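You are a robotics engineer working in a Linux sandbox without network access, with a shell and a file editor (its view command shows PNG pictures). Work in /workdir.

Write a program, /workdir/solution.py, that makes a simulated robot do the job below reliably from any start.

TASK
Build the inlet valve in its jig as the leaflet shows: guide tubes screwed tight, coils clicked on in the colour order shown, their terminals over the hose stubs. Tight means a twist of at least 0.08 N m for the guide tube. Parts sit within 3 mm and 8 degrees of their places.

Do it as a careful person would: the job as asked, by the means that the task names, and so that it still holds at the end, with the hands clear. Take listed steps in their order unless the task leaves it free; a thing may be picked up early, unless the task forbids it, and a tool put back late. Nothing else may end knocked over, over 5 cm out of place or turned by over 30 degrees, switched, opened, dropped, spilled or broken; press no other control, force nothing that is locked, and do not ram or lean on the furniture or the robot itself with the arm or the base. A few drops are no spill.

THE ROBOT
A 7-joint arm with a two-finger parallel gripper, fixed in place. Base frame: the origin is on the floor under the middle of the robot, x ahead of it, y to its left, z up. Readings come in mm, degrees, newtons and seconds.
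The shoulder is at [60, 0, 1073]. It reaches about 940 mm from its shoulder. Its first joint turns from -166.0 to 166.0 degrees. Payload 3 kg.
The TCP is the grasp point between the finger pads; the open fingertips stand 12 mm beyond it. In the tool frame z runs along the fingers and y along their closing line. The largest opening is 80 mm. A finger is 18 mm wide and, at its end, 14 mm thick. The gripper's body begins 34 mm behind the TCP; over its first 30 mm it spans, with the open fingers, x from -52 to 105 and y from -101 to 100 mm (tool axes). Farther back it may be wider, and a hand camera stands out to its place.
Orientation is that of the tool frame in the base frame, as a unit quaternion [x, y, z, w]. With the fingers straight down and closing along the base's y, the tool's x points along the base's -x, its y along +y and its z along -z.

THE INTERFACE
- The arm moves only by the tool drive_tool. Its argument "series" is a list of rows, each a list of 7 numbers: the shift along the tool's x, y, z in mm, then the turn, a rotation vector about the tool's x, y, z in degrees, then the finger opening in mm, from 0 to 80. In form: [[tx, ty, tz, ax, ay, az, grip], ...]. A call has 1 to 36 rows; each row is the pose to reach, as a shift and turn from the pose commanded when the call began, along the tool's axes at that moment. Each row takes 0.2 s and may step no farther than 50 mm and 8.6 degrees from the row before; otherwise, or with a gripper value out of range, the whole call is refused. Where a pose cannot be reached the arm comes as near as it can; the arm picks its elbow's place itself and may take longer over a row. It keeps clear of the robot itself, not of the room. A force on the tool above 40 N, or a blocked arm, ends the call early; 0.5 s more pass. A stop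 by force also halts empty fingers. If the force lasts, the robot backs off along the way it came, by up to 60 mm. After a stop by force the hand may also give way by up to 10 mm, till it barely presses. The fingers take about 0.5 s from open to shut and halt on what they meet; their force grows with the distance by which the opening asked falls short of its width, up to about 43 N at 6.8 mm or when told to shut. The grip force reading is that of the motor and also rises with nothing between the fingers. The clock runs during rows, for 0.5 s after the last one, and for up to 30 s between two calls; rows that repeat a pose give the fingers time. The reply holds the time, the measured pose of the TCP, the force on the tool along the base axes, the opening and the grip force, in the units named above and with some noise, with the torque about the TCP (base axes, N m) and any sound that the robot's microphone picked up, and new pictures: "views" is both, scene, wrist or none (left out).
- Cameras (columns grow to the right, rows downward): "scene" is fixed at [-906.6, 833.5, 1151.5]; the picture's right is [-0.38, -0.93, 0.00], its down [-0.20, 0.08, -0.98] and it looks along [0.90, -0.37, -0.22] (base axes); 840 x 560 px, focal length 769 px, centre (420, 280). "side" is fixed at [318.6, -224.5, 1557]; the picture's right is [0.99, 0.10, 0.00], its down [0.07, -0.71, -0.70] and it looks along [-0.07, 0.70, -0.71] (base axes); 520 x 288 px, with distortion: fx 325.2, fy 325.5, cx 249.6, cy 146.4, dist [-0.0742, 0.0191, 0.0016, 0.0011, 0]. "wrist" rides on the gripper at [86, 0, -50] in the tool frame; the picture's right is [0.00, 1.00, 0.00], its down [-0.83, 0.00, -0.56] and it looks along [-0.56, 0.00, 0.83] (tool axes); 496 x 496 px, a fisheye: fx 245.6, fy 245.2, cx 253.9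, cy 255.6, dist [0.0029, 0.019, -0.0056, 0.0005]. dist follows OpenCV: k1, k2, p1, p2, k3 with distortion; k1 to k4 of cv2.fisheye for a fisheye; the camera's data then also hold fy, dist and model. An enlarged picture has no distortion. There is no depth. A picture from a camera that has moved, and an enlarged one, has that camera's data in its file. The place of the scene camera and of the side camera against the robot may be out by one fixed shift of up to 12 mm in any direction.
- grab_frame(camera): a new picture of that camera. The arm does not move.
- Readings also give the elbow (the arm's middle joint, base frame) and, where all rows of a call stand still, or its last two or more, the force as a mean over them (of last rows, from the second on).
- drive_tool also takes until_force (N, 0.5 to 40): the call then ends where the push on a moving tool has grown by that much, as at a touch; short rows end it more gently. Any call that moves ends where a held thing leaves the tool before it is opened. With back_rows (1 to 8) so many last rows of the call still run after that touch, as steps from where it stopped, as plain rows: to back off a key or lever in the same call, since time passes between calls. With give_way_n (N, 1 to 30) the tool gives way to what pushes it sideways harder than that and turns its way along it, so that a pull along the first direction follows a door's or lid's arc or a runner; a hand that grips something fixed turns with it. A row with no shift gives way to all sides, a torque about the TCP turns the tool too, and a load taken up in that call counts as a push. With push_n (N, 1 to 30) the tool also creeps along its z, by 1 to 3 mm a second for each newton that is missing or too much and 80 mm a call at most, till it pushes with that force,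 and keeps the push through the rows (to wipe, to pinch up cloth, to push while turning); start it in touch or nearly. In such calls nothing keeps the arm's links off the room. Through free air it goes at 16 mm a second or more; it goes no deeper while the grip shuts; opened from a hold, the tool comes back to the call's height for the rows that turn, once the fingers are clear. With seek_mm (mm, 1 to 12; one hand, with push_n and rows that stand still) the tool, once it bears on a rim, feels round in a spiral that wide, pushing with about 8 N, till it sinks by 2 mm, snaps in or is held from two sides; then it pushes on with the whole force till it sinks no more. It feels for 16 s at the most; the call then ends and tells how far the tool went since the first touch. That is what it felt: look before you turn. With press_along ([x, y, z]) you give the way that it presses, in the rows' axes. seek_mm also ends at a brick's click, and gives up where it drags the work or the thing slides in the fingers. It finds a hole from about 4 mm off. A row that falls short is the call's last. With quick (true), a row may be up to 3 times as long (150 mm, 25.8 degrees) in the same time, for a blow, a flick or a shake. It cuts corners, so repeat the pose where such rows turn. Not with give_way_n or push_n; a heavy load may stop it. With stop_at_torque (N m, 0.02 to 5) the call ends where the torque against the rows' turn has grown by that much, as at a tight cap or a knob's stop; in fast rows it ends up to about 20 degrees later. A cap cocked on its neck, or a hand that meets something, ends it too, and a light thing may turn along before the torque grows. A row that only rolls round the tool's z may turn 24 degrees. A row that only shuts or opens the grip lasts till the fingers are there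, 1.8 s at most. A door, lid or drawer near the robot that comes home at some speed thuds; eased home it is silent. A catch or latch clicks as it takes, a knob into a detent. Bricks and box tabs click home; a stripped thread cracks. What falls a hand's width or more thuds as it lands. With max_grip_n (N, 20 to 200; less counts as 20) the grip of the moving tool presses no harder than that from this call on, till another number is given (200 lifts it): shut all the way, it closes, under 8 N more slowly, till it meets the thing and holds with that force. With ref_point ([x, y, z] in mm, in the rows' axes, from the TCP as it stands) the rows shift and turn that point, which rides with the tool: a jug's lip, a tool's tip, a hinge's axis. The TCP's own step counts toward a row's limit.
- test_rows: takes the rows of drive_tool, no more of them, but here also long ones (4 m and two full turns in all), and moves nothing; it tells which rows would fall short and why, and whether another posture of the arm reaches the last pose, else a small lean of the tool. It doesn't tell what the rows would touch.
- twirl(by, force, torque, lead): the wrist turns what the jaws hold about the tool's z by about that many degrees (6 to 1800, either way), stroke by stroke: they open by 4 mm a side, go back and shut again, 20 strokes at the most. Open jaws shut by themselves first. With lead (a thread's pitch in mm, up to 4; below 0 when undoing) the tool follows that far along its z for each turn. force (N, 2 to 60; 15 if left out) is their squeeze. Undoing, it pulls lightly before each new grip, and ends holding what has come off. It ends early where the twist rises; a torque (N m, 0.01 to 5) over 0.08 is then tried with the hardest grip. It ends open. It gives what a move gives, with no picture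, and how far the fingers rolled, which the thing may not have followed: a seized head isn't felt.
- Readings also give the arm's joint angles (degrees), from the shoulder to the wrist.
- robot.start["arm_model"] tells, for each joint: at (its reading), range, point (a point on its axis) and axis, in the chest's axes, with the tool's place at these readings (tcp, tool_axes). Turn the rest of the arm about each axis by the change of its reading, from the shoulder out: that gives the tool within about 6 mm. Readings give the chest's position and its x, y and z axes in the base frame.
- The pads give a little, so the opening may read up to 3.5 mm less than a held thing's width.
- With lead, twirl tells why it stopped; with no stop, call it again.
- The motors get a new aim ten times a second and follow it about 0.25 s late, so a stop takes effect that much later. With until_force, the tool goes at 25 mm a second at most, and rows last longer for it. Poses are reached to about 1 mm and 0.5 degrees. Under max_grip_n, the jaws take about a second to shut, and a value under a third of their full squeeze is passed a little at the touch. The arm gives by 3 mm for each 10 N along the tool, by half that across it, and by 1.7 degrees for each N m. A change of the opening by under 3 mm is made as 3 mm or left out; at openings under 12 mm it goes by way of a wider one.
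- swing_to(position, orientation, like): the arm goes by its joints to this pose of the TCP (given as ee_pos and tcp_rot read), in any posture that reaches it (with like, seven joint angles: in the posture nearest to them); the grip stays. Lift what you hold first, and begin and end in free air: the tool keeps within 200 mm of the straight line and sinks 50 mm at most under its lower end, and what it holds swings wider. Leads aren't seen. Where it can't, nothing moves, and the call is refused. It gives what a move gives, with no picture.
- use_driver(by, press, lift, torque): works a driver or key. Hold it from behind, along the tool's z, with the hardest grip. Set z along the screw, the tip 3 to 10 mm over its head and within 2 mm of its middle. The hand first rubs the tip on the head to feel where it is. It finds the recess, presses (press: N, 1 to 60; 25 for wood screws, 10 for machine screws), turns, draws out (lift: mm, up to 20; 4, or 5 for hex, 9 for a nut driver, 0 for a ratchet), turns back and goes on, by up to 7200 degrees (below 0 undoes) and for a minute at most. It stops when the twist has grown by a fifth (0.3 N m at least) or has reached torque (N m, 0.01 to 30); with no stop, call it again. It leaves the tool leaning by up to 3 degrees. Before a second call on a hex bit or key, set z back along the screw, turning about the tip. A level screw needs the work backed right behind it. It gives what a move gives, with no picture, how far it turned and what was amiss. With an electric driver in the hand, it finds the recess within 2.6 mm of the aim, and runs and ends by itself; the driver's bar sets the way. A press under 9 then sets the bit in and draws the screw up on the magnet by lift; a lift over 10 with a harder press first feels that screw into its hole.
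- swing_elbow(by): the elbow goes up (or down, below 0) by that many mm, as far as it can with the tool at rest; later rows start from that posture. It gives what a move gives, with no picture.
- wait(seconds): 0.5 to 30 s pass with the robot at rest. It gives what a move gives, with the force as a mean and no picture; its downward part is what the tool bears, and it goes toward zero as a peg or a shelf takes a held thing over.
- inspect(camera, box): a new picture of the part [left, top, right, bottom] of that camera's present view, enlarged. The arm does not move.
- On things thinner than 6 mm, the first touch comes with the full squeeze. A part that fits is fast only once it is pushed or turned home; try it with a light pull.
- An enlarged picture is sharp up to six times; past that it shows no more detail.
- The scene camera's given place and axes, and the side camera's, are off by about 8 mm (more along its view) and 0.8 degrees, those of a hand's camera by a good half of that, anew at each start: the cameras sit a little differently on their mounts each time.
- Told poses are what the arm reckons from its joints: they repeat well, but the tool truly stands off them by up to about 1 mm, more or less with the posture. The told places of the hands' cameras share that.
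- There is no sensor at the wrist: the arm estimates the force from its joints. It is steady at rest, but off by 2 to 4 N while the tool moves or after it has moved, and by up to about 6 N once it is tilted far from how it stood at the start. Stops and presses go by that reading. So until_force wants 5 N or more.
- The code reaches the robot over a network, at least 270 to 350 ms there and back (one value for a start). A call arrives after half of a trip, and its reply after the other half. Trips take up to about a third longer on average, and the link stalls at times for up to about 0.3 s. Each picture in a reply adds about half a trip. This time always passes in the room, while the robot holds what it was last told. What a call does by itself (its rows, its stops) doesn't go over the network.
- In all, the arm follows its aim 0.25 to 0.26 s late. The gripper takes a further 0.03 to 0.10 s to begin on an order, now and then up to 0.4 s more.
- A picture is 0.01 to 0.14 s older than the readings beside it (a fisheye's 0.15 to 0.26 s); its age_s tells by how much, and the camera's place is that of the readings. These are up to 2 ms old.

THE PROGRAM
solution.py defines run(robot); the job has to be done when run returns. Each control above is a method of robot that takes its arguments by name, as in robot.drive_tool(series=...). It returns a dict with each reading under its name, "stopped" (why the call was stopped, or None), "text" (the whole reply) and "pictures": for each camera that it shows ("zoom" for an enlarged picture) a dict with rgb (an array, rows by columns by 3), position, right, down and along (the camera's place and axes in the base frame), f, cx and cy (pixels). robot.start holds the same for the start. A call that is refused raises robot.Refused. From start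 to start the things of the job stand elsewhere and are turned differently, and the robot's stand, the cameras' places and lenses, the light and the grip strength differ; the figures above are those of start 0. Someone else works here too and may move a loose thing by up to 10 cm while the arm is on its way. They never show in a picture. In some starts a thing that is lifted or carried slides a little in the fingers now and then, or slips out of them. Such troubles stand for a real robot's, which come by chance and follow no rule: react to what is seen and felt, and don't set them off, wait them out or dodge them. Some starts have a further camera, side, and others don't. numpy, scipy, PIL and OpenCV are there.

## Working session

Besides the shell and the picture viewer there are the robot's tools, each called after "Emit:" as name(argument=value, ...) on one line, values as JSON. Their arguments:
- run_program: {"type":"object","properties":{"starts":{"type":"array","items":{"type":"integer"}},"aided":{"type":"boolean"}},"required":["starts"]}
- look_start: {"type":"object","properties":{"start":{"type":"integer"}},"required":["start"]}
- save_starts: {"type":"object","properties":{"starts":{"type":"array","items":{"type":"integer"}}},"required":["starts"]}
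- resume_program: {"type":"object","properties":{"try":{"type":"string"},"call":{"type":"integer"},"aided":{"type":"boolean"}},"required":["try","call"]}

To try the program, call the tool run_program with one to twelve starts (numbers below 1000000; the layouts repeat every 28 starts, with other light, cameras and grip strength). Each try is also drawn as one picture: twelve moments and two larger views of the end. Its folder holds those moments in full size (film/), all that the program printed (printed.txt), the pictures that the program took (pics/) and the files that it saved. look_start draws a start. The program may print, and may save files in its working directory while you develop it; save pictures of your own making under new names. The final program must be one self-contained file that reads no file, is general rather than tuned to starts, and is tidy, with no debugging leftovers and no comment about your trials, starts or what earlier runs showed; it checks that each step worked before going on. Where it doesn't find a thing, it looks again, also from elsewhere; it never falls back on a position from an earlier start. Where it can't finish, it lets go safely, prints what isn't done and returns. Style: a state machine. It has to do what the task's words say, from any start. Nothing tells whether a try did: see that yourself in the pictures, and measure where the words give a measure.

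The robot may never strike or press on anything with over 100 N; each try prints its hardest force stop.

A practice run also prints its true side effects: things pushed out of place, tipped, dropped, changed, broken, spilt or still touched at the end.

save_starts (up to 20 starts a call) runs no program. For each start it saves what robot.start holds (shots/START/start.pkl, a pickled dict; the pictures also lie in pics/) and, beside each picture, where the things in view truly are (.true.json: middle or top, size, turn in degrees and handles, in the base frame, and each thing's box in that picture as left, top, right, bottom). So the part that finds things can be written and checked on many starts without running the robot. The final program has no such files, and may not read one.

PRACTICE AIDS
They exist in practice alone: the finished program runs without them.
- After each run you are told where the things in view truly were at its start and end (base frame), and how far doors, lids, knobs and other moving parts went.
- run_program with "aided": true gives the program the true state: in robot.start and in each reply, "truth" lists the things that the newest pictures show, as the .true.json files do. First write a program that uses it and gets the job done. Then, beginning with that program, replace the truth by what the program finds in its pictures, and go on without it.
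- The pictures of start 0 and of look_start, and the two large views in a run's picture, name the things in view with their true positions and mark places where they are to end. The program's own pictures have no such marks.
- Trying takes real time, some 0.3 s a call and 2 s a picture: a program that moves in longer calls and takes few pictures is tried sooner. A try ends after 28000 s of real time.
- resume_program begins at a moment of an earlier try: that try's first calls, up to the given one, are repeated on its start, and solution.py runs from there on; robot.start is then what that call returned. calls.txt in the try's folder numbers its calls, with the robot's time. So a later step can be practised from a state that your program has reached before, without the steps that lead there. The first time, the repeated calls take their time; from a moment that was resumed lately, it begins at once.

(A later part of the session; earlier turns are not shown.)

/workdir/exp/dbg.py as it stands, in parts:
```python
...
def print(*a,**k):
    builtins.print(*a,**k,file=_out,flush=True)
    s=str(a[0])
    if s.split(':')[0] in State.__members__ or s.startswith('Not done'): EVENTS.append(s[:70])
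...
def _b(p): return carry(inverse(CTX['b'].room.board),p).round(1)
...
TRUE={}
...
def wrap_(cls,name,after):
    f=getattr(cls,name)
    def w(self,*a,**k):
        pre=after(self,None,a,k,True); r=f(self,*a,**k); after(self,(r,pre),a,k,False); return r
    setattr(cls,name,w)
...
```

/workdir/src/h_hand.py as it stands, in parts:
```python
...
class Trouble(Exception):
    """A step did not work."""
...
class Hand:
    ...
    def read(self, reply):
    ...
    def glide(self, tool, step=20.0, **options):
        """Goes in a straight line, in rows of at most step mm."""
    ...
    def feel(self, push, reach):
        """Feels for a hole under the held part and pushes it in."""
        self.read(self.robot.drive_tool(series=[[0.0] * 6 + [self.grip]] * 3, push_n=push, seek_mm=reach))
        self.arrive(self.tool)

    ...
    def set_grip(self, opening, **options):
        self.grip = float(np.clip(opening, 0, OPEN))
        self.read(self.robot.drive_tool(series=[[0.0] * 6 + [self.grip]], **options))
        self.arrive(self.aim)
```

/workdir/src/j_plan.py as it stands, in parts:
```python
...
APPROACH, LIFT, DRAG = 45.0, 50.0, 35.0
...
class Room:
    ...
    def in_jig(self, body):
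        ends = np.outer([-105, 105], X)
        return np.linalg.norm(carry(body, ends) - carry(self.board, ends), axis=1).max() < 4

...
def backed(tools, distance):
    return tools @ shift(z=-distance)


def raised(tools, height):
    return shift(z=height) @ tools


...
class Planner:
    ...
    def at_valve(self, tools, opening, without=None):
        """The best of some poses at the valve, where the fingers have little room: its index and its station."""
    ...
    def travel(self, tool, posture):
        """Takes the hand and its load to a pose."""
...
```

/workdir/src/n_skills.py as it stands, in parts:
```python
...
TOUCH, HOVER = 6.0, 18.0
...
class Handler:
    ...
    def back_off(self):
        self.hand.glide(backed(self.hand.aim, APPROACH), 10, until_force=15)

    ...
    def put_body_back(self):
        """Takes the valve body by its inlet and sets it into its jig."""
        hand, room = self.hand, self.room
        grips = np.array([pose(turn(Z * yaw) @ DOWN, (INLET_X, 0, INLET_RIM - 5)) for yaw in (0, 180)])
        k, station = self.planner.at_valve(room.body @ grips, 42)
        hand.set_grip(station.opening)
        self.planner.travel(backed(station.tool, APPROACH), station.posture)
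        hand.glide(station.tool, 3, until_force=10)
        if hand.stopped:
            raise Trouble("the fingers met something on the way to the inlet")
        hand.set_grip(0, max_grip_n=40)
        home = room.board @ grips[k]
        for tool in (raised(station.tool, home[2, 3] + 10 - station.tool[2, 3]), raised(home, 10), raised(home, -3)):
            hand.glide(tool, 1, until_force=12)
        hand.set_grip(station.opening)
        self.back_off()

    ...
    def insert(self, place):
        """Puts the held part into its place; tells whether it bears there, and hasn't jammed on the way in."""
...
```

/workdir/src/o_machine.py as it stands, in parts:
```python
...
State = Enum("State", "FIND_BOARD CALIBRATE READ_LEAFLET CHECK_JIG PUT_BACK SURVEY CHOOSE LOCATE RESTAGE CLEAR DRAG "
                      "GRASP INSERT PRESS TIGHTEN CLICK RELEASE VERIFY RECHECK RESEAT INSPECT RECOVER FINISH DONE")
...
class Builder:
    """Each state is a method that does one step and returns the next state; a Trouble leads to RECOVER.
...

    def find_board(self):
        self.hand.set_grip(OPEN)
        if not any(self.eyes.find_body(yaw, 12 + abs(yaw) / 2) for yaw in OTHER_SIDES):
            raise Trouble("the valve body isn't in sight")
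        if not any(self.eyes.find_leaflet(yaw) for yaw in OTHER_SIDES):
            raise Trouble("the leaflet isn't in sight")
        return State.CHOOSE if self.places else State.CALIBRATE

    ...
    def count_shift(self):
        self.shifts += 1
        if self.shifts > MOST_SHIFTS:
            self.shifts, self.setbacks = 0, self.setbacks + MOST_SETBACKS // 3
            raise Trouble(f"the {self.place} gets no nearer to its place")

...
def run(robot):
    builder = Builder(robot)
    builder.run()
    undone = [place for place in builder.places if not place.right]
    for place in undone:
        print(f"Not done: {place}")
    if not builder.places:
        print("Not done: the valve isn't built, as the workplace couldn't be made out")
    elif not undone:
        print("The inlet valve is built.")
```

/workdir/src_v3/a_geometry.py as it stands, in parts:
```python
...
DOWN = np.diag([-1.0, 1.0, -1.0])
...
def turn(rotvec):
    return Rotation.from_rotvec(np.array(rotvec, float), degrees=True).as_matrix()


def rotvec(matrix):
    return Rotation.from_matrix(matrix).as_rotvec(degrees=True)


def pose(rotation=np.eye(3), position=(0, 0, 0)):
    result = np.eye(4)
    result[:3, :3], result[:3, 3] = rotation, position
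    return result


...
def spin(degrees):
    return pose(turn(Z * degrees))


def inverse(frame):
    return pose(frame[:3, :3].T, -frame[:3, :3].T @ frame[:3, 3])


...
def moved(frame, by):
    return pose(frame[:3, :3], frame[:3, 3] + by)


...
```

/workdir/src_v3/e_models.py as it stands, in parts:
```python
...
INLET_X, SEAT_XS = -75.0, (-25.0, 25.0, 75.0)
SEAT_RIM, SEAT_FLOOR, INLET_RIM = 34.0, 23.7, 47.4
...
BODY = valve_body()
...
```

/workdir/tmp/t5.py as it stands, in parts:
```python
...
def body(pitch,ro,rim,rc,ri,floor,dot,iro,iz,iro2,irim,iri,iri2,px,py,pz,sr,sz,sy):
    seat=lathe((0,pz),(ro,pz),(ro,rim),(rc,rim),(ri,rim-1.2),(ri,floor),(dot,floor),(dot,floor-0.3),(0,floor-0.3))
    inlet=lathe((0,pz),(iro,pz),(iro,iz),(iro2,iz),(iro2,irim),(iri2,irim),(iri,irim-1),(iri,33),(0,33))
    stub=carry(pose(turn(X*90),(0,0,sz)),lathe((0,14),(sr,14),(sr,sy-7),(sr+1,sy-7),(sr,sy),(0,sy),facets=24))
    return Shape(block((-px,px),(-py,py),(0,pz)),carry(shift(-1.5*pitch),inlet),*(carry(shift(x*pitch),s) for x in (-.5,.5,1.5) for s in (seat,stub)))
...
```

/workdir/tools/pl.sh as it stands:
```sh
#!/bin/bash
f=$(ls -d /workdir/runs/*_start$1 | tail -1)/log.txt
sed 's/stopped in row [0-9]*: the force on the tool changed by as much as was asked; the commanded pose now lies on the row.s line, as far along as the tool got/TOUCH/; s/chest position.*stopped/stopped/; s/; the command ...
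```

Emit:
run_program(starts=[111,114,138,117], aided=true)

```text
start 111: the program ran to its end; ended at 2106 s after 1038 calls; force stops 0; side effects: none; picture: runs/030_start111/film.png
truly, at the start (base frame, mm): diaphragm middle [491.0, 194.0, 764.0], turned 118.0 degrees; plunger middle [373.0, 233.0, 768.0], turned 39.0 degrees; diaphragm middle [462.0, 512.0, 764.0], turned 147.0 degrees; plunger middle [649.0, 582.0, 745.0], turned 42.0 degrees; diaphragm middle [625.0, 416.0, 764.0], turned -10.0 degrees; plunger middle [574.0, 358.0, 768.0], turned -32.0 degrees; inlet strainer middle [355.0, 600.0, 753.0], turned -145.0 degrees; guide tube middle [386.0, 311.0, 767.0], turned -145.0 degrees; red coil middle [600.0, 292.0, 769.0], turned -102.0 degrees; guide tube middle [528.0, 133.0, 767.0], turned 48.0 degrees; blue coil middle [598.0, 164.0, 769.0], turned 69.0 degrees; guide tube middle [327.0, 86.0, 753.0], turned 64.0 degrees; green coil middle [447.0, 110.0, 769.0], turned -107.0 degrees; inlet valve body middle [491.0, 350.0, 778.0], turned -90.0 degrees; inlet valve board middle [500.0, 350.0, 751.0], turned -90.0 degrees
truly, at the end (base frame, mm): diaphragm middle [500.0, 325.0, 786.0], turned 117.0 degrees; plunger middle [499.0, 325.0, 802.0], turned 24.0 degrees; diaphragm middle [500.0, 275.0, 786.0], turned 99.0 degrees; plunger middle [499.0, 275.0, 802.0], turned -71.0 degrees; diaphragm middle [500.0, 375.0, 786.0], turned -20.0 degrees; plunger middle [500.0, 375.0, 802.0], turned -25.0 degrees; inlet strainer middle [500.0, 425.0, 801.0], turned -90.0 degrees; guide tube middle [500.0, 375.0, 808.0], turned 131.0 degrees; red coil middle [492.0, 375.0, 816.0], turned -90.0 degrees; guide tube middle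 [500.0, 325.0, 808.0], turned -50.0 degrees; blue coil middle [492.0, 325.0, 816.0], turned -90.0 degrees; guide tube middle [500.0, 275.0, 808.0], turned 118.0 degrees; green coil middle [492.0, 275.0, 816.0], turned -90.0 degrees; inlet valve body middle [491.0, 350.0, 778.0], turned -90.0 degrees; inlet valve board middle [500.0, 350.0, 751.0], turned -90.0 degrees; inlet valve leaflet middle [765.0, 341.0, 873.0], turned -93.0 degrees
truly, parts that move: orange gun brake knob turns from 0 (shut) to 180 (open) degrees: 0 at the start, 0 to 0 on the way, 0 at the end
real 1333 cpu 187 MB 498 pics 238 feels 2 not done 0 [] 0 ['body4', "INSERT: the valve body isn't where it was", 'tilt4:-5.5', 'tilt9:9.0', 'INSERT: the guide tube has slid too far in the fingers', 'tilt10:-9.0'] 11

start 114: the program ran to its end; ended at 3726 s after 1851 calls; force stops 0; side effects: none; picture: runs/030_start114/film.png
truly, at the start (base frame, mm): diaphragm middle [383.0, 291.0, 764.0], turned 121.0 degrees; plunger middle [587.0, 528.0, 768.0], turned -57.0 degrees; diaphragm middle [570.0, 354.0, 764.0], turned -148.0 degrees; plunger middle [400.0, 460.0, 768.0], turned 97.0 degrees; diaphragm middle [505.0, 615.0, 750.0], turned 86.0 degrees; plunger middle [392.0, 336.0, 768.0], turned 2.0 degrees; inlet strainer middle [352.0, 162.0, 753.0], turned -42.0 degrees; guide tube middle [471.0, 5.0, 767.0], turned -158.0 degrees; red coil middle [569.0, 227.0, 769.0], turned 21.0 degrees; guide tube middle [498.0, -139.0, 753.0], turned -167.0 degrees; blue coil middle [370.0, -21.0, 769.0], turned -103.0 degrees; guide tube middle [393.0, 105.0, 767.0], turned 5.0 degrees; green coil middle [414.0, 398.0, 769.0], turned 62.0 degrees; inlet valve body middle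 [491.0, 250.0, 778.0], turned -90.0 degrees; inlet valve board middle [500.0, 250.0, 751.0], turned -90.0 degrees
truly, at the end (base frame, mm): diaphragm middle [501.0, 275.0, 791.0], turned 119.0 degrees; diaphragm middle [501.0, 225.0, 789.0], turned -172.0 degrees; plunger middle [501.0, 275.0, 807.0], turned -14.0 degrees; inlet strainer middle [501.0, 325.0, 808.0], turned 87.0 degrees; guide tube middle [500.0, 225.0, 811.0], turned -47.0 degrees; red coil middle [493.0, 275.0, 820.0], turned -90.0 degrees; guide tube middle [500.0, 175.0, 809.0], turned 82.0 degrees; blue coil middle [493.0, 225.0, 819.0], turned -90.0 degrees; guide tube middle [501.0, 275.0, 813.0], turned 151.0 degrees; green coil middle [493.0, 175.0, 817.0], turned -90.0 degrees; inlet valve body middle [492.0, 251.0, 782.0], turned -90.0 degrees; inlet valve board middle [500.0, 250.0, 751.0], turned -90.0 degrees; inlet valve leaflet middle [768.0, 317.0, 873.0], turned -92.0 degrees
truly, parts that move: orange gun brake knob turns from 0 (shut) to 180 (open) degrees: 0 at the start, 0 to 0 on the way, 0 at the end; orange gun hub turns from 0 (shut) to 360 (open) degrees: -0 at the start, -0 to -0 on the way, -0 at the end
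real 2448 cpu 348 MB 476 pics 391 feels 5 not done 0 [] 0 ['tilt1:5.5', 'slid', 'INSERT: the plunger has slid too far in the fingers', 'tilt9:-9.0', 'slid', 'tilt10:9.0'] 11

start 138: the program ran to its end; ended at 2239 s after 1058 calls; force stops 0; side effects: none; picture: runs/030_start138/film.png
truly, at the start (base frame, mm): diaphragm middle [152.0, 415.0, 750.0], turned 136.0 degrees; plunger middle [252.0, 598.0, 768.0], turned -170.0 degrees; diaphragm middle [112.0, 835.0, 754.0], turned -69.0 degrees; plunger middle [164.0, 475.0, 768.0], turned -153.0 degrees; diaphragm middle [67.0, 542.0, 764.0], turned -163.0 degrees; plunger middle [276.0, 585.0, 768.0], turned 155.0 degrees; inlet strainer middle [258.0, 357.0, 767.0], turned -32.0 degrees; guide tube middle [404.0, 504.0, 767.0], turned 78.0 degrees; red coil middle [521.0, 295.0, 769.0], turned 19.0 degrees; guide tube middle [544.0, 218.0, 753.0], turned -30.0 degrees; blue coil middle [379.0, 176.0, 755.0], turned -5.0 degrees; guide tube middle [640.0, 320.0, 753.0], turned -98.0 degrees; green coil middle [592.0, 433.0, 756.0], turned 89.0 degrees; inlet valve body middle [277.0, 489.0, 778.0], turned -45.0 degrees; inlet valve board middle [283.0, 495.0, 751.0], turned -45.0 degrees
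truly, at the end (base frame, mm): diaphragm middle [265.0, 513.0, 786.0], turned 88.0 degrees; diaphragm middle [301.0, 478.0, 786.0], turned -174.0 degrees; inlet strainer middle [229.0, 549.0, 801.0], turned -45.0 degrees; guide tube middle [265.0, 513.0, 808.0], turned 50.0 degrees; red coil middle [260.0, 508.0, 816.0], turned -45.0 degrees; guide tube middle [300.0, 478.0, 808.0], turned -5.0 degrees; blue coil middle [295.0, 472.0, 816.0], turned -45.0 degrees; guide tube middle [336.0, 442.0, 808.0], turned -23.0 degrees; green coil middle [330.0, 437.0, 816.0], turned -45.0 degrees; inlet valve body middle [276.0, 489.0, 778.0], turned -45.0 degrees; inlet valve board middle [283.0, 495.0, 751.0], turned -45.0 degrees; inlet valve leaflet middle [451.0, 742.0, 873.0], turned -45.0 degrees
truly, parts that move: orange gun brake knob turns from 0 (shut) to 180 (open) degrees: 0 at the start, 0 to 0 on the way, 0 at the end; orange gun hub turns from 0 (shut) to 360 (open) degrees: -0 at the start, -0 to -0 on the way, -0 at the end
real 1338 cpu 213 MB 480 pics 238 feels 3 not done 0 [] 0 ['tilt0:5.5', "GRASP: the fingers didn't close on the diaphragm as they should", 'body5', "INSERT: the valve body isn't where it was", 'tilt9:9.0', 'slid'] 8

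start 117: the program ran to its end; ended at 2450 s after 1193 calls; force stops 0; side effects: none; picture: runs/030_start117/film.png
truly, at the start (base frame, mm): diaphragm middle [463.0, 99.0, 764.0], turned 48.0 degrees; plunger middle [440.0, 191.0, 768.0], turned -32.0 degrees; diaphragm middle [604.0, 225.0, 764.0], turned -176.0 degrees; plunger middle [475.0, 359.0, 768.0], turned 8.0 degrees; diaphragm middle [671.0, 230.0, 764.0], turned -19.0 degrees; plunger middle [617.0, 406.0, 768.0], turned -161.0 degrees; inlet strainer middle [511.0, 560.0, 753.0], turned 93.0 degrees; guide tube middle [666.0, 306.0, 767.0], turned -120.0 degrees; red coil middle [586.0, -76.0, 769.0], turned -95.0 degrees; guide tube middle [617.0, -231.0, 753.0], turned 141.0 degrees; blue coil middle [527.0, -176.0, 762.0], turned 173.0 degrees; guide tube middle [633.0, 105.0, 767.0], turned 70.0 degrees; green coil middle [372.0, 93.0, 756.0], turned -96.0 degrees
truly, at the end (base frame, mm): diaphragm middle [550.0, 125.0, 786.0], turned 55.0 degrees; diaphragm middle [550.0, 225.0, 786.0], turned -159.0 degrees; diaphragm middle [550.0, 175.0, 786.0], turned -6.0 degrees; inlet strainer middle [551.0, 276.0, 801.0], turned 90.0 degrees; guide tube middle [550.0, 125.0, 808.0], turned 93.0 degrees; red coil middle [543.0, 225.0, 816.0], turned -90.0 degrees; guide tube middle [550.0, 175.0, 808.0], turned 139.0 degrees; blue coil middle [543.0, 175.0, 816.0], turned -89.0 degrees; guide tube middle [550.0, 225.0, 808.0], turned 168.0 degrees; green coil middle [543.0, 125.0, 816.0], turned -90.0 degrees; inlet valve body middle [542.0, 200.0, 778.0], turned -90.0 degrees; inlet valve board middle [550.0, 200.0, 751.0], turned -90.0 degrees; inlet valve leaflet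 middle [836.0, 251.0, 873.0], turned -95.0 degrees
truly, parts that move: orange gun brake knob turns from 0 (shut) to 180 (open) degrees: 0 at the start, 0 to 0 on the way, 0 at the end; orange gun hub turns from 0 (shut) to 360 (open) degrees: -0 at the start, -0 to -0 on the way, -0 at the end
real 1441 cpu 198 MB 465 pics 251 feels 3 not done 0 [] 0 ['tilt0:-9.0', 'tilt7:9.0', 'INSERT: the guide tube has slid too far in the fingers', 'body8', "INSERT: the valve body isn't where it was", 'tilt11:5.5'] 6
```

```bash
cd /workdir; W=170 tools/pl.sh 114 | grep -v -E "locate|refit|in hand|^   body" | sed -n '1,400p' | grep -n -E "BODY|survey body|PUT_BACK|CHECK_JIG|MISTILT|Done|isn't|INSPECT|FINISH" | head -120
```

```text
15:Done: yellow strainer in the inlet
17:   MISTILT 5.5 diaphragm on seat 1
27:Done: diaphragm on seat 1
35:Done: diaphragm on seat 2
42:Done: diaphragm on seat 3
50:Done: plunger on seat 1
62:Done: plunger on seat 2
71:Done: plunger on seat 3
81:Done: guide tube on seat 1
93:Done: guide tube on seat 2
97:   MISTILT -9.0 guide tube on seat 3
107:Done: guide tube on seat 3
112:   MISTILT 9.0 red coil on seat 1
128:Done: red coil on seat 1
130:   BODY SET AT [-73.7  -1.7  50.7] [-4.18 -3.53  0.  ] 1.1964492776060287
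141:Done: blue coil on seat 2
152:Done: green coil on seat 3
153:[2222] INSPECT  (real 1457)
154:[2222] CHECK_JIG  (real 1457)
155:   survey body True [-0.42 -0.12  3.37] [-0.6  1.6  0.3] False [[0.4, -9.2, 27.9]]
156:[2242] PUT_BACK  (real 1469)
158:[2264] CHECK_JIG  (real 1484)
159:   survey body True [-1.89  0.19  2.89] [-0.8  1.7  0.2] False [[-0.6, -8.2, 27.9]]
160:[2282] PUT_BACK  (real 1496)
162:[2305] CHECK_JIG  (real 1510)
163:   survey body True [-2.05  0.23  3.57] [-0.4  1.7 -0.3] False [[-0.6, -9.2, 27.9]]
164:[2322] PUT_BACK  (real 1520)
166:[2345] CHECK_JIG  (real 1533)
167:   survey body True [-1.64  0.03  3.37] [-0.9  1.5 -0.2] False [[-0.6, -9.2, 26.9]]
168:[2362] PUT_BACK  (real 1545)
170:[2385] CHECK_JIG  (real 1561)
171:   survey body True [-1.94  0.15  3.31] [-0.8  1.7 -0.3] False [[-0.6, -8.2, 27.9]]
172:[2403] PUT_BACK  (real 1573)
174:[2426] CHECK_JIG  (real 1593)
175:   survey body True [-1.67 -0.02  3.54] [-0.5  1.5 -0.3] False [[-0.6, -9.2, 27.9]]
176:[2443] PUT_BACK  (real 1605)
178:[2465] CHECK_JIG  (real 1619)
179:   survey body True [-1.69  0.05  3.47] [-0.5  1.5 -0.3] False [[-0.6, -9.2, 27.9]]
180:[2483] PUT_BACK  (real 1629)
182:[2505] CHECK_JIG  (real 1642)
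183:   survey body True [-1.77  0.01  3.34] [-0.6  1.5 -0.2] False [[-0.6, -9.2, 26.9]]
184:[2523] PUT_BACK  (real 1653)
186:[2545] CHECK_JIG  (real 1667)
187:   survey body True [-1.77  0.23  3.31] [-0.3  1.6 -0.1] False [[-0.6, -9.2, 26.9]]
188:[2562] PUT_BACK  (real 1678)
190:[2584] CHECK_JIG  (real 1692)
191:   survey body True [-1.43  0.07  3.21] [-0.6  1.4 -0.2] False [[-0.6, -9.2, 26.9]]
192:[2602] PUT_BACK  (real 1704)
194:[2625] CHECK_JIG  (real 1719)
195:   survey body True [-2.15  0.19  3.3 ] [-0.9  1.6 -0.1] False [[-0.6, -8.2, 27.9]]
196:[2642] PUT_BACK  (real 1731)
198:[2665] CHECK_JIG  (real 1746)
199:   survey body True [-1.54  0.45  3.24] [-0.6  1.6 -0. ] False [[-0.6, -8.2, 26.9]]
200:[2683] PUT_BACK  (real 1757)
202:[2704] CHECK_JIG  (real 1773)
203:   survey body True [-1.6   0.2   3.75] [-0.6  1.7 -0.3] False [[-0.6, -8.2, 27.9]]
204:[2722] PUT_BACK  (real 1785)
205:PUT_BACK: the yellow strainer in the inlet gets no nearer to its place
207:[2728] CHECK_JIG  (real 1787)
208:   survey body True [-1.86  0.46  3.18] [ 0.1  1.7 -0.3] False [[-0.6, -8.2, 27.9]]
209:[2744] PUT_BACK  (real 1798)
211:[2767] CHECK_JIG  (real 1815)
212:   survey body True [-1.57  0.14  3.47] [-0.5  1.6 -0.2] False [[-0.6, -9.2, 26.9]]
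213:[2784] PUT_BACK  (real 1827)
215:[2806] CHECK_JIG  (real 1843)
216:   survey body True [-1.77  0.04  3.41] [-0.8  1.5 -0.2] False [[-0.6, -9.2, 27.9]]
217:[2824] PUT_BACK  (real 1853)
219:[2846] CHECK_JIG  (real 1865)
220:   survey body True [-1.64  0.02  3.39] [-0.5  1.5 -0.3] False [[-0.6, -9.2, 26.9]]
221:[2864] PUT_BACK  (real 1877)
223:[2886] CHECK_JIG  (real 1890)
224:   survey body True [-2.24 -0.05  3.24] [-0.6  1.5 -0.2] False [[-0.6, -9.2, 27.9]]
225:[2903] PUT_BACK  (real 1899)
227:[2925] CHECK_JIG  (real 1917)
228:   survey body True [-2.06  0.04  3.37] [-0.9  1.5 -0.1] False [[-0.6, -8.2, 27.9]]
229:[2942] PUT_BACK  (real 1928)
231:[2965] CHECK_JIG  (real 1946)
232:   survey body True [-1.56  0.09  3.36] [-0.5  1.4 -0.3] False [[-0.6, -9.2, 26.9]]
233:[2982] PUT_BACK  (real 1957)
235:[3005] CHECK_JIG  (real 1973)
236:   survey body True [-1.68  0.19  3.5 ] [-0.8  1.3 -0.2] False [[-0.6, -8.2, 27.9]]
237:[3022] PUT_BACK  (real 1984)
239:[3044] CHECK_JIG  (real 2002)
240:   survey body True [-2.    0.13  3.5 ] [-0.9  1.7 -0.3] False [[-0.6, -8.2, 27.9]]
241:[3061] PUT_BACK  (real 2014)
243:[3084] CHECK_JIG  (real 2030)
244:   survey body True [-1.32  0.21  3.18] [-0.7  1.5 -0.2] False [[-0.6, -8.2, 26.9]]
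245:[3101] PUT_BACK  (real 2041)
247:[3123] CHECK_JIG  (real 2059)
248:   survey body True [-1.76  0.39  3.58] [-0.6  1.6 -0.1] False [[-0.6, -8.2, 27.9]]
249:[3141] PUT_BACK  (real 2070)
251:[3163] CHECK_JIG  (real 2084)
252:   survey body True [-1.89  0.26  3.46] [-0.6  1.7 -0.3] False [[-0.6, -8.2, 27.9]]
253:[3180] PUT_BACK  (real 2095)
255:[3202] CHECK_JIG  (real 2109)
256:   survey body True [-1.71  0.22  3.3 ] [-0.4  1.6 -0.3] False [[-0.6, -9.2, 27.9]]
257:[3220] PUT_BACK  (real 2120)
258:PUT_BACK: the yellow strainer in the inlet gets no nearer to its place
260:[3225] CHECK_JIG  (real 2122)
261:   survey body True [-1.93  0.46  3.06] [ 0.   1.5 -0.2] False [[-0.6, -9.2, 27.9]]
262:[3240] PUT_BACK  (real 2133)
264:[3262] CHECK_JIG  (real 2150)
265:   survey body True [-1.43  0.16  3.43] [-0.2  1.6 -0.2] False [[-0.6, -9.2, 26.9]]
266:[3280] PUT_BACK  (real 2161)
268:[3302] CHECK_JIG  (real 2176)
269:   survey body True [-1.75  0.04  3.11] [-0.5  1.7 -0.1] False [[-0.6, -9.2, 27.9]]
270:[3320] PUT_BACK  (real 2186)
272:[3342] CHECK_JIG  (real 2201)
273:   survey body True [-1.51  0.33  3.2 ] [-0.6  1.7  0. ] False [[-0.6, -8.2, 26.9]]
274:[3359] PUT_BACK  (real 2213)
276:[3381] CHECK_JIG  (real 2227)
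277:   survey body True [-2.29  0.35  3.38] [-0.5  1.8 -0.3] False [[-1.6, -8.2, 27.9]]
278:[3399] PUT_BACK  (real 2239)
280:[3421] CHECK_JIG  (real 2254)
281:   survey body True [-1.95  0.1   3.12] [-0.6  1.5 -0.2] False [[-0.6, -9.2, 27.9]]
282:[3438] PUT_BACK  (real 2264)
284:[3461] CHECK_JIG  (real 2281)
285:   survey body True [-1.77  0.19  3.3 ] [-0.4  1.6 -0.1] False [[-0.6, -9.2, 27.9]]
286:[3478] PUT_BACK  (real 2292)
288:[3500] CHECK_JIG  (real 2305)
```

```bash
cd /workdir; for s in 111 138 117; do echo == $s; W=170 tools/pl.sh $s | grep -E "BODY|survey body|PUT_BACK|CHECK_JIG|MISTILT|isn't|INSPECT|FINISH|: the" ; done
```

```text
== 111
   BODY SET AT [-72.   -2.1  49.4] [-2.84 -3.3   0.  ] 0.44132184419969755
INSERT: the valve body isn't where it was
[654] CHECK_JIG  (real 359)
   survey body True [ 2.84 -2.6   6.8 ] [ 0.1  0.1 -0.5] False [[1.7, -12.5, 30.7]]
[668] PUT_BACK  (real 367)
[691] CHECK_JIG  (real 380)
   survey body True [ 0.01 -0.18 -0.23] [ 0.   0.  -0.1] True [[-1.3, -9.5, 23.7]]
   MISTILT -5.5 plunger on seat 1
      [934] stop: stopped in row 4: the held thing left the tool | heard None F [ 0.7  0.2 -1. ] at [ -87.  -116.    47.9] open 0.0 {}
RESTAGE: the part slipped out of the fingers
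      [1186] stop: the twist at the wrist rose to the torque asked for | heard None F [-0.8 -0.2 -0.2] at [-24.5   0.9  70.4] open 24.4 {'fingers rolled': 388.0, 'strokes
      [1379] stop: the twist at the wrist rose to the torque asked for | heard None F [ 0.   0.  -0.8] at [25.7  0.2 69.4] open 24.4 {'fingers rolled': 359.0, 'strokes': 
   MISTILT 9.0 guide tube on seat 3
INSERT: the guide tube has slid too far in the fingers
      [1660] stop: the twist at the wrist rose to the torque asked for | heard None F [-1.   2.1  0.8] at [74.2 -0.1 71. ] open 24.0 {'fingers rolled': 349.0, 'strokes': 
      [1698] stop: stopped in row 5: the held thing left the tool | heard None F [ 0.1  0.6 -0.5] at [ 58.7 106.6  78.4] open 0.0 {}
GRASP: the part slipped out of the fingers
   MISTILT -9.0 red coil on seat 1
VERIFY: the red coil on seat 1 doesn't sit right
GRASP: the coil isn't where it was
[2028] INSPECT  (real 1279)
[2028] CHECK_JIG  (real 1279)
   survey body True [-0.02 -0.07 -0.15] [0. 0. 0.] True [[-1.3, -9.5, 23.7]]
[2099] FINISH  (real 1331)
== 138
   MISTILT 5.5 yellow strainer in the inlet
GRASP: the fingers didn't close on the diaphragm as they should
   BODY SET AT [-78.2  -3.   49.9] [-3.96 -0.77  0.  ] -1.709039364081014
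INSERT: the valve body isn't where it was
[927] CHECK_JIG  (real 507)
   survey body True [-3.41 -1.25  6.37] [-0.4 -0.2  1.4] False [[-2.5, -9.7, 31.7]]
[943] PUT_BACK  (real 516)
[965] CHECK_JIG  (real 526)
   survey body True [ 0.12  0.2  -0.1 ] [ 0.  0. -0.] True [[1.1, -7.5, 24.7]]
      [1295] stop: the twist at the wrist rose to the torque asked for | heard None F [ 1.   2.4 -1.6] at [-23.9   0.1  70.3] open 24.5 {'fingers rolled': 354.0, 'strokes
      [1475] stop: the twist at the wrist rose to the torque asked for | heard None F [1.6 1.7 0.2] at [25.2  0.6 69.9] open 24.5 {'fingers rolled': 376.0, 'strokes': 5}
   MISTILT 9.0 guide tube on seat 3
      [1702] stop: the twist at the wrist rose to the torque asked for | heard None F [-0.2  1.3  0.9] at [75.7  0.2 70.6] open 24.5 {'fingers rolled': 362.0, 'strokes': 
   MISTILT 9.0 green coil on seat 3
VERIFY: the green coil on seat 3 doesn't sit right
[2157] INSPECT  (real 1283)
[2157] CHECK_JIG  (real 1283)
   survey body True [-0.57  0.07  0.49] [ 0.  0. -0.] True [[0.4, -8.2, 24.7]]
[2231] FINISH  (real 1335)
== 117
   MISTILT -9.0 yellow strainer in the inlet
   MISTILT 9.0 guide tube on seat 1
INSERT: the guide tube has slid too far in the fingers
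      [1033] stop: the twist at the wrist rose to the torque asked for | heard None F [ 2.3  0.4 -0.3] at [-23.6  -0.9  72.8] open 24.4 {'fingers rolled': 429.0, 'strokes
   BODY SET AT [-73.8  -3.5  49.2] [-3.37 -0.75  0.  ] 0.612678513622642
INSERT: the valve body isn't where it was
[1176] CHECK_JIG  (real 646)
   survey body True [ 0.49 -3.86  6.39] [ 0.  -0.  -0.6] False [[1.4, -14.8, 30.7]]
[1193] PUT_BACK  (real 656)
[1219] CHECK_JIG  (real 668)
   survey body True [-1.34  0.08  3.21] [-0.2  1.9  0.1] False [[0.4, -9.8, 26.7]]
[1236] PUT_BACK  (real 677)
[1260] CHECK_JIG  (real 688)
   survey body True [-1.21 -0.08  3.06] [-0.2  1.9 -0.3] False [[0.4, -10.8, 26.7]]
[1277] PUT_BACK  (real 698)
[1300] CHECK_JIG  (real 709)
   survey body True [-0.27  1.36  3.58] [ 5.9  0.1 -0.3] False [[0.4, -12.8, 25.7]]
[1316] PUT_BACK  (real 719)
[1340] CHECK_JIG  (real 730)
   survey body True [-1.69  0.44  3.49] [ 0.5  1.9 -0.5] False [[-0.6, -10.8, 27.7]]
[1357] PUT_BACK  (real 739)
[1380] CHECK_JIG  (real 749)
   survey body True [-1.26  0.06  3.24] [-0.   1.9 -0.2] False [[0.4, -10.8, 26.7]]
[1396] PUT_BACK  (real 757)
[1419] CHECK_JIG  (real 768)
   survey body True [-0.88 -0.09  3.02] [ 0.   1.8 -0.3] False [[0.4, -10.8, 26.7]]
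[1436] PUT_BACK  (real 777)
[1459] CHECK_JIG  (real 788)
   survey body True [-1.16  0.13  2.97] [ 0.   1.9 -0.2] False [[0.4, -10.8, 26.7]]
[1475] PUT_BACK  (real 797)
[1500] CHECK_JIG  (real 809)
   survey body True [1.18 0.47 3.15] [ 0.6 -1.7  0.3] False [[1.4, -9.8, 27.7]]
[1516] PUT_BACK  (real 819)
[1542] CHECK_JIG  (real 832)
   survey body True [ 0.34  0.29 -0.37] [0.  0.  0.1] True [[0.4, -9.8, 23.7]]
      [1699] stop: the twist at the wrist rose to the torque asked for | heard None F [-0.8  1.2 -0.5] at [26.   0.1 70.4] open 24.4 {'fingers rolled': 364.0, 'strokes': 
      [1938] stop: the twist at the wrist rose to the torque asked for | heard None F [ 2.4  0.  -0.1] at [76.3 -0.4 70.4] open 24.4 {'fingers rolled': 366.0, 'strokes': 
   MISTILT 5.5 blue coil on seat 2
[2334] INSPECT  (real 1372)
[2334] CHECK_JIG  (real 1372)
   survey body True [-0.39  0.32  0.08] [0.  0.  0.1] True [[0.4, -9.8, 23.7]]
[2442] FINISH  (real 1439)
```

```bash
cd /workdir; cat tmp/sub.py; python3 - <<'EOF'
import sys; sys.path.insert(0,'tmp')
def sub(f,a,b):
    s=open(f).read(); assert s.count(a)==1,(f,a,s.count(a)); open(f,'w').write(s.replace(a,b))
sub('src/n_skills.py','''            hand.glide(tool, 1, until_force=12)
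        hand.set_grip(station.opening)''','''            hand.glide(tool, 1, until_force=TOUCH + 1)
        if hand.tool[2, 3] > home[2, 3] + 2:
            hand.feel(10, 5)
        hand.set_grip(station.opening)''')
sub('src/o_machine.py','''raise Trouble(f"the {self.place} gets no nearer to its place")''','''raise Trouble("moving things about gets the work no further")''')
sub('src/o_machine.py','''    undone = [place for place in builder.places if not place.right]
    for place in undone:
        print(f"Not done: {place}")
    if not builder.places:
        print("Not done: the valve isn't built, as the workplace couldn't be made out")
    elif not undone:
        print("The inlet valve is built.")''','''    for lack in builder.lacks():
        print(f"Not done: {lack}")
    if not builder.lacks():
        print("The inlet valve is built.")''')
sub('src/o_machine.py','''    def find_board(self):
''','''    def lacks(self):
        """What isn't done."""
        if not self.places:
            return ["the whole valve, as the workplace couldn't be made out"]
        astray = [] if self.room.in_jig(self.room.body) else ["valve body in its jig"]
        return astray + [str(place) for place in self.places if not place.right]

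    def find_board(self):
''')
EOF
cat > exp/e15.py <<'EOF'

# test hook: the body set on the jig's rim, before the first part and after the last
RNG=np.random.default_rng(int(time.time()*1000)%100000); LEFT={'first':3,'last':4}
_choose=Builder.choose
def displace(self):
    hand,room=self.hand,self.room
    grips=np.array([pose(turn(Z*yaw)@DOWN,(INLET_X,0,INLET_RIM-5)) for yaw in (0,180)])
    k,st=self.planner.at_valve(room.body@grips,42); hand.set_grip(st.opening)
    self.planner.travel(backed(st.tool,APPROACH),st.posture); hand.glide(st.tool,3,until_force=10); hand.set_grip(0,max_grip_n=40)
    d=room.board[:3,:3]@np.array([RNG.uniform(-5,5),RNG.choice([-1,1])*RNG.uniform(0,5),0]); yaw=RNG.uniform(-2,2)
    hand.glide(raised(st.tool,12),1); T=moved(hand.aim,d)@spin(yaw); hand.glide(T,1); hand.glide(raised(T,-12),1,until_force=6)
    print('   BODY SET AT',_b(hand.tool[:3,3]),d,yaw); hand.set_grip(st.opening); self.handler.back_off()
def choose(self):
    if self.place is self.places[0] and not self.inspected and not self.place.part and LEFT['first']:
        LEFT['first']-=1; self.shifts=0; displace(self); return State.CHECK_JIG
    if not self.place and self.inspected and LEFT['last']:
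        LEFT['last']-=1; displace(self); return State.INSPECT
    return _choose(self)
Builder.choose=choose
def a_sb(s,r,a,k,pre):
    if pre: return
    d=inverse(s.room.board)@s.room.body; print('   survey body',r[0],d[:3,3],rotvec(d[:3,:3]).round(1),s.room.in_jig(s.room.body),[ (_b(t['centre']).tolist()) for t in TRUE['last'] if 'body' in t['name']])
wrap_(Eyes,'survey_body',a_sb)
EOF
tools/mk.sh z exp/dbg.py exp/e15.py
```

```text
def sub(path, old, new):
    path='/workdir/src/'+path if not path.startswith('/') else path
    s=open(path).read(); assert s.count(old)==1,(path,old,s.count(old)); open(path,'w').write(s.replace(old,new))
def between(path, a, b, new):
    path='/workdir/src/'+path
    s=open(path).read(); i=s.index(a); j=s.index(b,i) if b else len(s); open(path,'w').write(s[:i]+new+s[j:])
2769 solution.py
```

Emit:
run_program(starts=[114,139,120,125], aided=true)

```text
start 114: the program ran to its end; ended at 2421 s after 1166 calls; force stops 0; side effects: none; picture: runs/031_start114/film.png
truly, at the start (base frame, mm): diaphragm middle [383.0, 291.0, 764.0], turned 121.0 degrees; plunger middle [587.0, 528.0, 768.0], turned -57.0 degrees; diaphragm middle [570.0, 354.0, 764.0], turned -148.0 degrees; plunger middle [400.0, 460.0, 768.0], turned 97.0 degrees; diaphragm middle [505.0, 615.0, 750.0], turned 86.0 degrees; plunger middle [392.0, 336.0, 768.0], turned 2.0 degrees; inlet strainer middle [352.0, 162.0, 753.0], turned -42.0 degrees; guide tube middle [471.0, 5.0, 767.0], turned -158.0 degrees; red coil middle [569.0, 227.0, 769.0], turned 21.0 degrees; guide tube middle [498.0, -139.0, 753.0], turned -167.0 degrees; blue coil middle [370.0, -21.0, 769.0], turned -103.0 degrees; guide tube middle [393.0, 105.0, 767.0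], turned 5.0 degrees; green coil middle [414.0, 398.0, 769.0], turned 62.0 degrees; inlet valve body middle [491.0, 250.0, 778.0], turned -90.0 degrees; inlet valve board middle [500.0, 250.0, 751.0], turned -90.0 degrees
truly, at the end (base frame, mm): diaphragm middle [500.0, 274.0, 786.0], turned 125.0 degrees; diaphragm middle [500.0, 225.0, 786.0], turned -173.0 degrees; plunger middle [500.0, 275.0, 802.0], turned -21.0 degrees; inlet strainer middle [499.0, 324.0, 801.0], turned 90.0 degrees; guide tube middle [500.0, 224.0, 808.0], turned -109.0 degrees; red coil middle [492.0, 274.0, 816.0], turned -90.0 degrees; guide tube middle [500.0, 174.0, 808.0], turned 117.0 degrees; blue coil middle [492.0, 224.0, 816.0], turned -90.0 degrees; guide tube middle [500.0, 274.0, 808.0], turned 147.0 degrees; green coil middle [492.0, 174.0, 816.0], turned -90.0 degrees; inlet valve body middle [491.0, 249.0, 778.0], turned -90.0 degrees; inlet valve board middle [500.0, 250.0, 751.0], turned -90.0 degrees; inlet valve leaflet middle [768.0, 317.0, 873.0], turned -92.0 degrees
truly, parts that move: orange gun brake knob turns from 0 (shut) to 180 (open) degrees: 0 at the start, 0 to 0 on the way, 0 at the end; orange gun hub turns from 0 (shut) to 360 (open) degrees: -0 at the start, -0 to -0 on the way, -0 at the end
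real 1643 cpu 245 MB 461 pics 266 feels 5 not done 0 [] 0 ['slid', 'slid', "RECHECK: the valve body isn't where it was"] 3

start 139: the program ran to its end; ended at 2788 s after 1346 calls; force stops 0; side effects: none; picture: runs/031_start139/film.png
truly, at the start (base frame, mm): diaphragm middle [491.0, 194.0, 764.0], turned 118.0 degrees; plunger middle [373.0, 233.0, 768.0], turned 39.0 degrees; diaphragm middle [462.0, 512.0, 764.0], turned 147.0 degrees; plunger middle [649.0, 582.0, 745.0], turned 42.0 degrees; diaphragm middle [625.0, 416.0, 764.0], turned -10.0 degrees; plunger middle [574.0, 358.0, 768.0], turned -32.0 degrees; inlet strainer middle [355.0, 600.0, 753.0], turned -145.0 degrees; guide tube middle [386.0, 311.0, 767.0], turned -145.0 degrees; red coil middle [600.0, 293.0, 769.0], turned -102.0 degrees; guide tube middle [528.0, 134.0, 767.0], turned 48.0 degrees; blue coil middle [598.0, 164.0, 769.0], turned 69.0 degrees; guide tube middle [327.0, 86.0, 753.0], turned 64.0 degrees; green coil middle [447.0, 110.0, 769.0], turned -107.0 degrees
truly, at the end (base frame, mm): diaphragm middle [500.0, 324.0, 786.0], turned 120.0 degrees; diaphragm middle [499.0, 274.0, 786.0], turned 129.0 degrees; diaphragm middle [500.0, 374.0, 786.0], turned 21.0 degrees; inlet strainer middle [499.0, 424.0, 801.0], turned -91.0 degrees; guide tube middle [500.0, 374.0, 808.0], turned 164.0 degrees; red coil middle [492.0, 375.0, 816.0], turned -90.0 degrees; guide tube middle [500.0, 324.0, 808.0], turned -18.0 degrees; blue coil middle [492.0, 324.0, 816.0], turned -90.0 degrees; guide tube middle [500.0, 274.0, 808.0], turned -136.0 degrees; green coil middle [492.0, 274.0, 816.0], turned -90.0 degrees; inlet valve body middle [491.0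, 349.0, 778.0], turned -90.0 degrees; inlet valve board middle [500.0, 350.0, 751.0], turned -90.0 degrees; inlet valve leaflet middle [765.0, 341.0, 873.0], turned -93.0 degrees
truly, parts that move: orange gun brake knob turns from 0 (shut) to 180 (open) degrees: 0 at the start, 0 to 0 on the way, 0 at the end
real 1874 cpu 262 MB 506 pics 291 feels 9 not done 0 [] 0 ["GRASP: the fingers didn't close on the diaphragm as they should"] 1

start 120: the program ran to its end; ended at 2658 s after 1295 calls; force stops 0; side effects: none; picture: runs/031_start120/film.png
truly, at the start (base frame, mm): diaphragm middle [448.0, 526.0, 750.0], turned -56.0 degrees; plunger middle [516.0, 370.0, 768.0], turned 58.0 degrees; diaphragm middle [581.0, 514.0, 750.0], turned 28.0 degrees; plunger middle [389.0, 390.0, 768.0], turned 77.0 degrees; diaphragm middle [579.0, 301.0, 764.0], turned -89.0 degrees; plunger middle [557.0, 241.0, 768.0], turned 107.0 degrees; inlet strainer middle [323.0, 187.0, 767.0], turned 46.0 degrees; guide tube middle [545.0, -142.0, 767.0], turned 86.0 degrees; red coil middle [341.0, -137.0, 769.0], turned 13.0 degrees; guide tube middle [439.0, -67.0, 767.0], turned -31.0 degrees; blue coil middle [563.0, -196.0, 769.0], turned -102.0 degrees; guide tube middle [553.0, 152.0, 767.0], turned -2.0 degrees; green coil middle [352.0, 45.0, 769.0], turned -39.0 degrees; inlet valve body middle [441.0, 150.0, 778.0], turned -90.0 degrees; inlet valve board middle [450.0, 150.0, 751.0], turned -90.0 degrees
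truly, at the end (base frame, mm): diaphragm middle [450.0, 75.0, 786.0], turned -169.0 degrees; plunger middle [450.0, 125.0, 802.0], turned 29.0 degrees; diaphragm middle [449.0, 125.0, 786.0], turned -26.0 degrees; plunger middle [450.0, 75.0, 802.0], turned 12.0 degrees; diaphragm middle [449.0, 174.0, 786.0], turned -114.0 degrees; plunger middle [450.0, 174.0, 802.0], turned 126.0 degrees; inlet strainer middle [449.0, 224.0, 801.0], turned 90.0 degrees; guide tube middle [450.0, 124.0, 808.0], turned 144.0 degrees; red coil middle [442.0, 174.0, 816.0], turned -90.0 degrees; guide tube middle [450.0, 174.0, 808.0], turned -44.0 degrees; blue coil middle [442.0, 124.0, 816.0], turned -90.0 degrees; guide tube middle [450.0, 74.0, 808.0], turned 49.0 degrees; green coil middle [442.0, 74.0, 816.0], turned -90.0 degrees; inlet valve body middle [441.0, 149.0, 778.0], turned -90.0 degrees; inlet valve board middle [450.0, 150.0, 751.0], turned -90.0 degrees; inlet valve leaflet middle [722.0, 189.0, 873.0], turned -93.0 degrees
truly, parts that move: orange gun brake knob turns from 0 (shut) to 180 (open) degrees: 0 at the start, 0 to 0 on the way, 0 at the end; clear tape end turns from 0 (shut) to 140 (open) degrees: 0 at the start, 0 to 0 on the way, 0 at the end; orange gun hub turns from 0 (shut) to 360 (open) degrees: -0 at the start, -0 to -0 on the way, -0 at the end
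real 1883 cpu 265 MB 477 pics 289 feels 8 not done 0 [] 0 ["GRASP: the coil isn't where it was"] 1

start 125: the program ran to its end; ended at 2774 s after 1367 calls; force stops 0; side effects: none; picture: runs/031_start125/film.png
truly, at the start (base frame, mm): diaphragm middle [197.0, 444.0, 750.0], turned 66.0 degrees; plunger middle [88.0, 564.0, 754.0], turned -136.0 degrees; diaphragm middle [445.0, 531.0, 764.0], turned 115.0 degrees; plunger middle [47.0, 695.0, 768.0], turned 62.0 degrees; diaphragm middle [248.0, 499.0, 764.0], turned -150.0 degrees; plunger middle [70.0, 708.0, 768.0], turned -70.0 degrees; inlet strainer middle [187.0, 706.0, 767.0], turned -178.0 degrees; guide tube middle [295.0, 696.0, 767.0], turned 23.0 degrees; red coil middle [408.0, 293.0, 769.0], turned -39.0 degrees; guide tube middle [320.0, 391.0, 767.0], turned -40.0 degrees; blue coil middle [597.0, 252.0, 756.0], turned 33.0 degrees; guide tube middle [393.0, 621.0, 767.0], turned -38.0 degrees; green coil middle [498.0, 421.0, 769.0], turned -42.0 degrees; inlet valve body middle [312.0, 524.0, 778.0], turned -45.0 degrees; inlet valve board middle [318.0, 530.0, 751.0], turned -45.0 degrees
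truly, at the end (base frame, mm): diaphragm middle [371.0, 477.0, 786.0], turned 69.0 degrees; diaphragm middle [336.0, 512.0, 786.0], turned 127.0 degrees; diaphragm middle [301.0, 547.0, 786.0], turned -168.0 degrees; inlet strainer middle [265.0, 582.0, 801.0], turned 138.0 degrees; guide tube middle [371.0, 477.0, 808.0], turned -170.0 degrees; red coil middle [295.0, 542.0, 816.0], turned -45.0 degrees; guide tube middle [336.0, 512.0, 808.0], turned -58.0 degrees; blue coil middle [331.0, 507.0, 816.0], turned -45.0 degrees; guide tube middle [301.0, 547.0, 808.0], turned 170.0 degrees; green coil middle [366.0, 471.0, 816.0], turned -45.0 degrees; inlet valve body middle [312.0, 523.0, 778.0], turned -45.0 degrees; inlet valve board middle [318.0, 530.0, 751.0], turned -45.0 degrees; inlet valve leaflet middle [558.0, 706.0, 873.0], turned -48.0 degrees
truly, parts that move: orange gun brake knob turns from 0 (shut) to 180 (open) degrees: 0 at the start, 0 to 0 on the way, 0 at the end; orange gun hub turns from 0 (shut) to 360 (open) degrees: -0 at the start, -0 to -0 on the way, -0 at the end
real 1806 cpu 284 MB 512 pics 312 feels 6 not done 0 [] 0 ["GRASP: the diaphragm isn't where it was", "RECHECK: the valve body isn't where it was", "RECHECK: the valve body isn't where it was", "RECHECK: the valve body isn't where it was", "RECHECK: the valve body isn't where it was"] 5
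```

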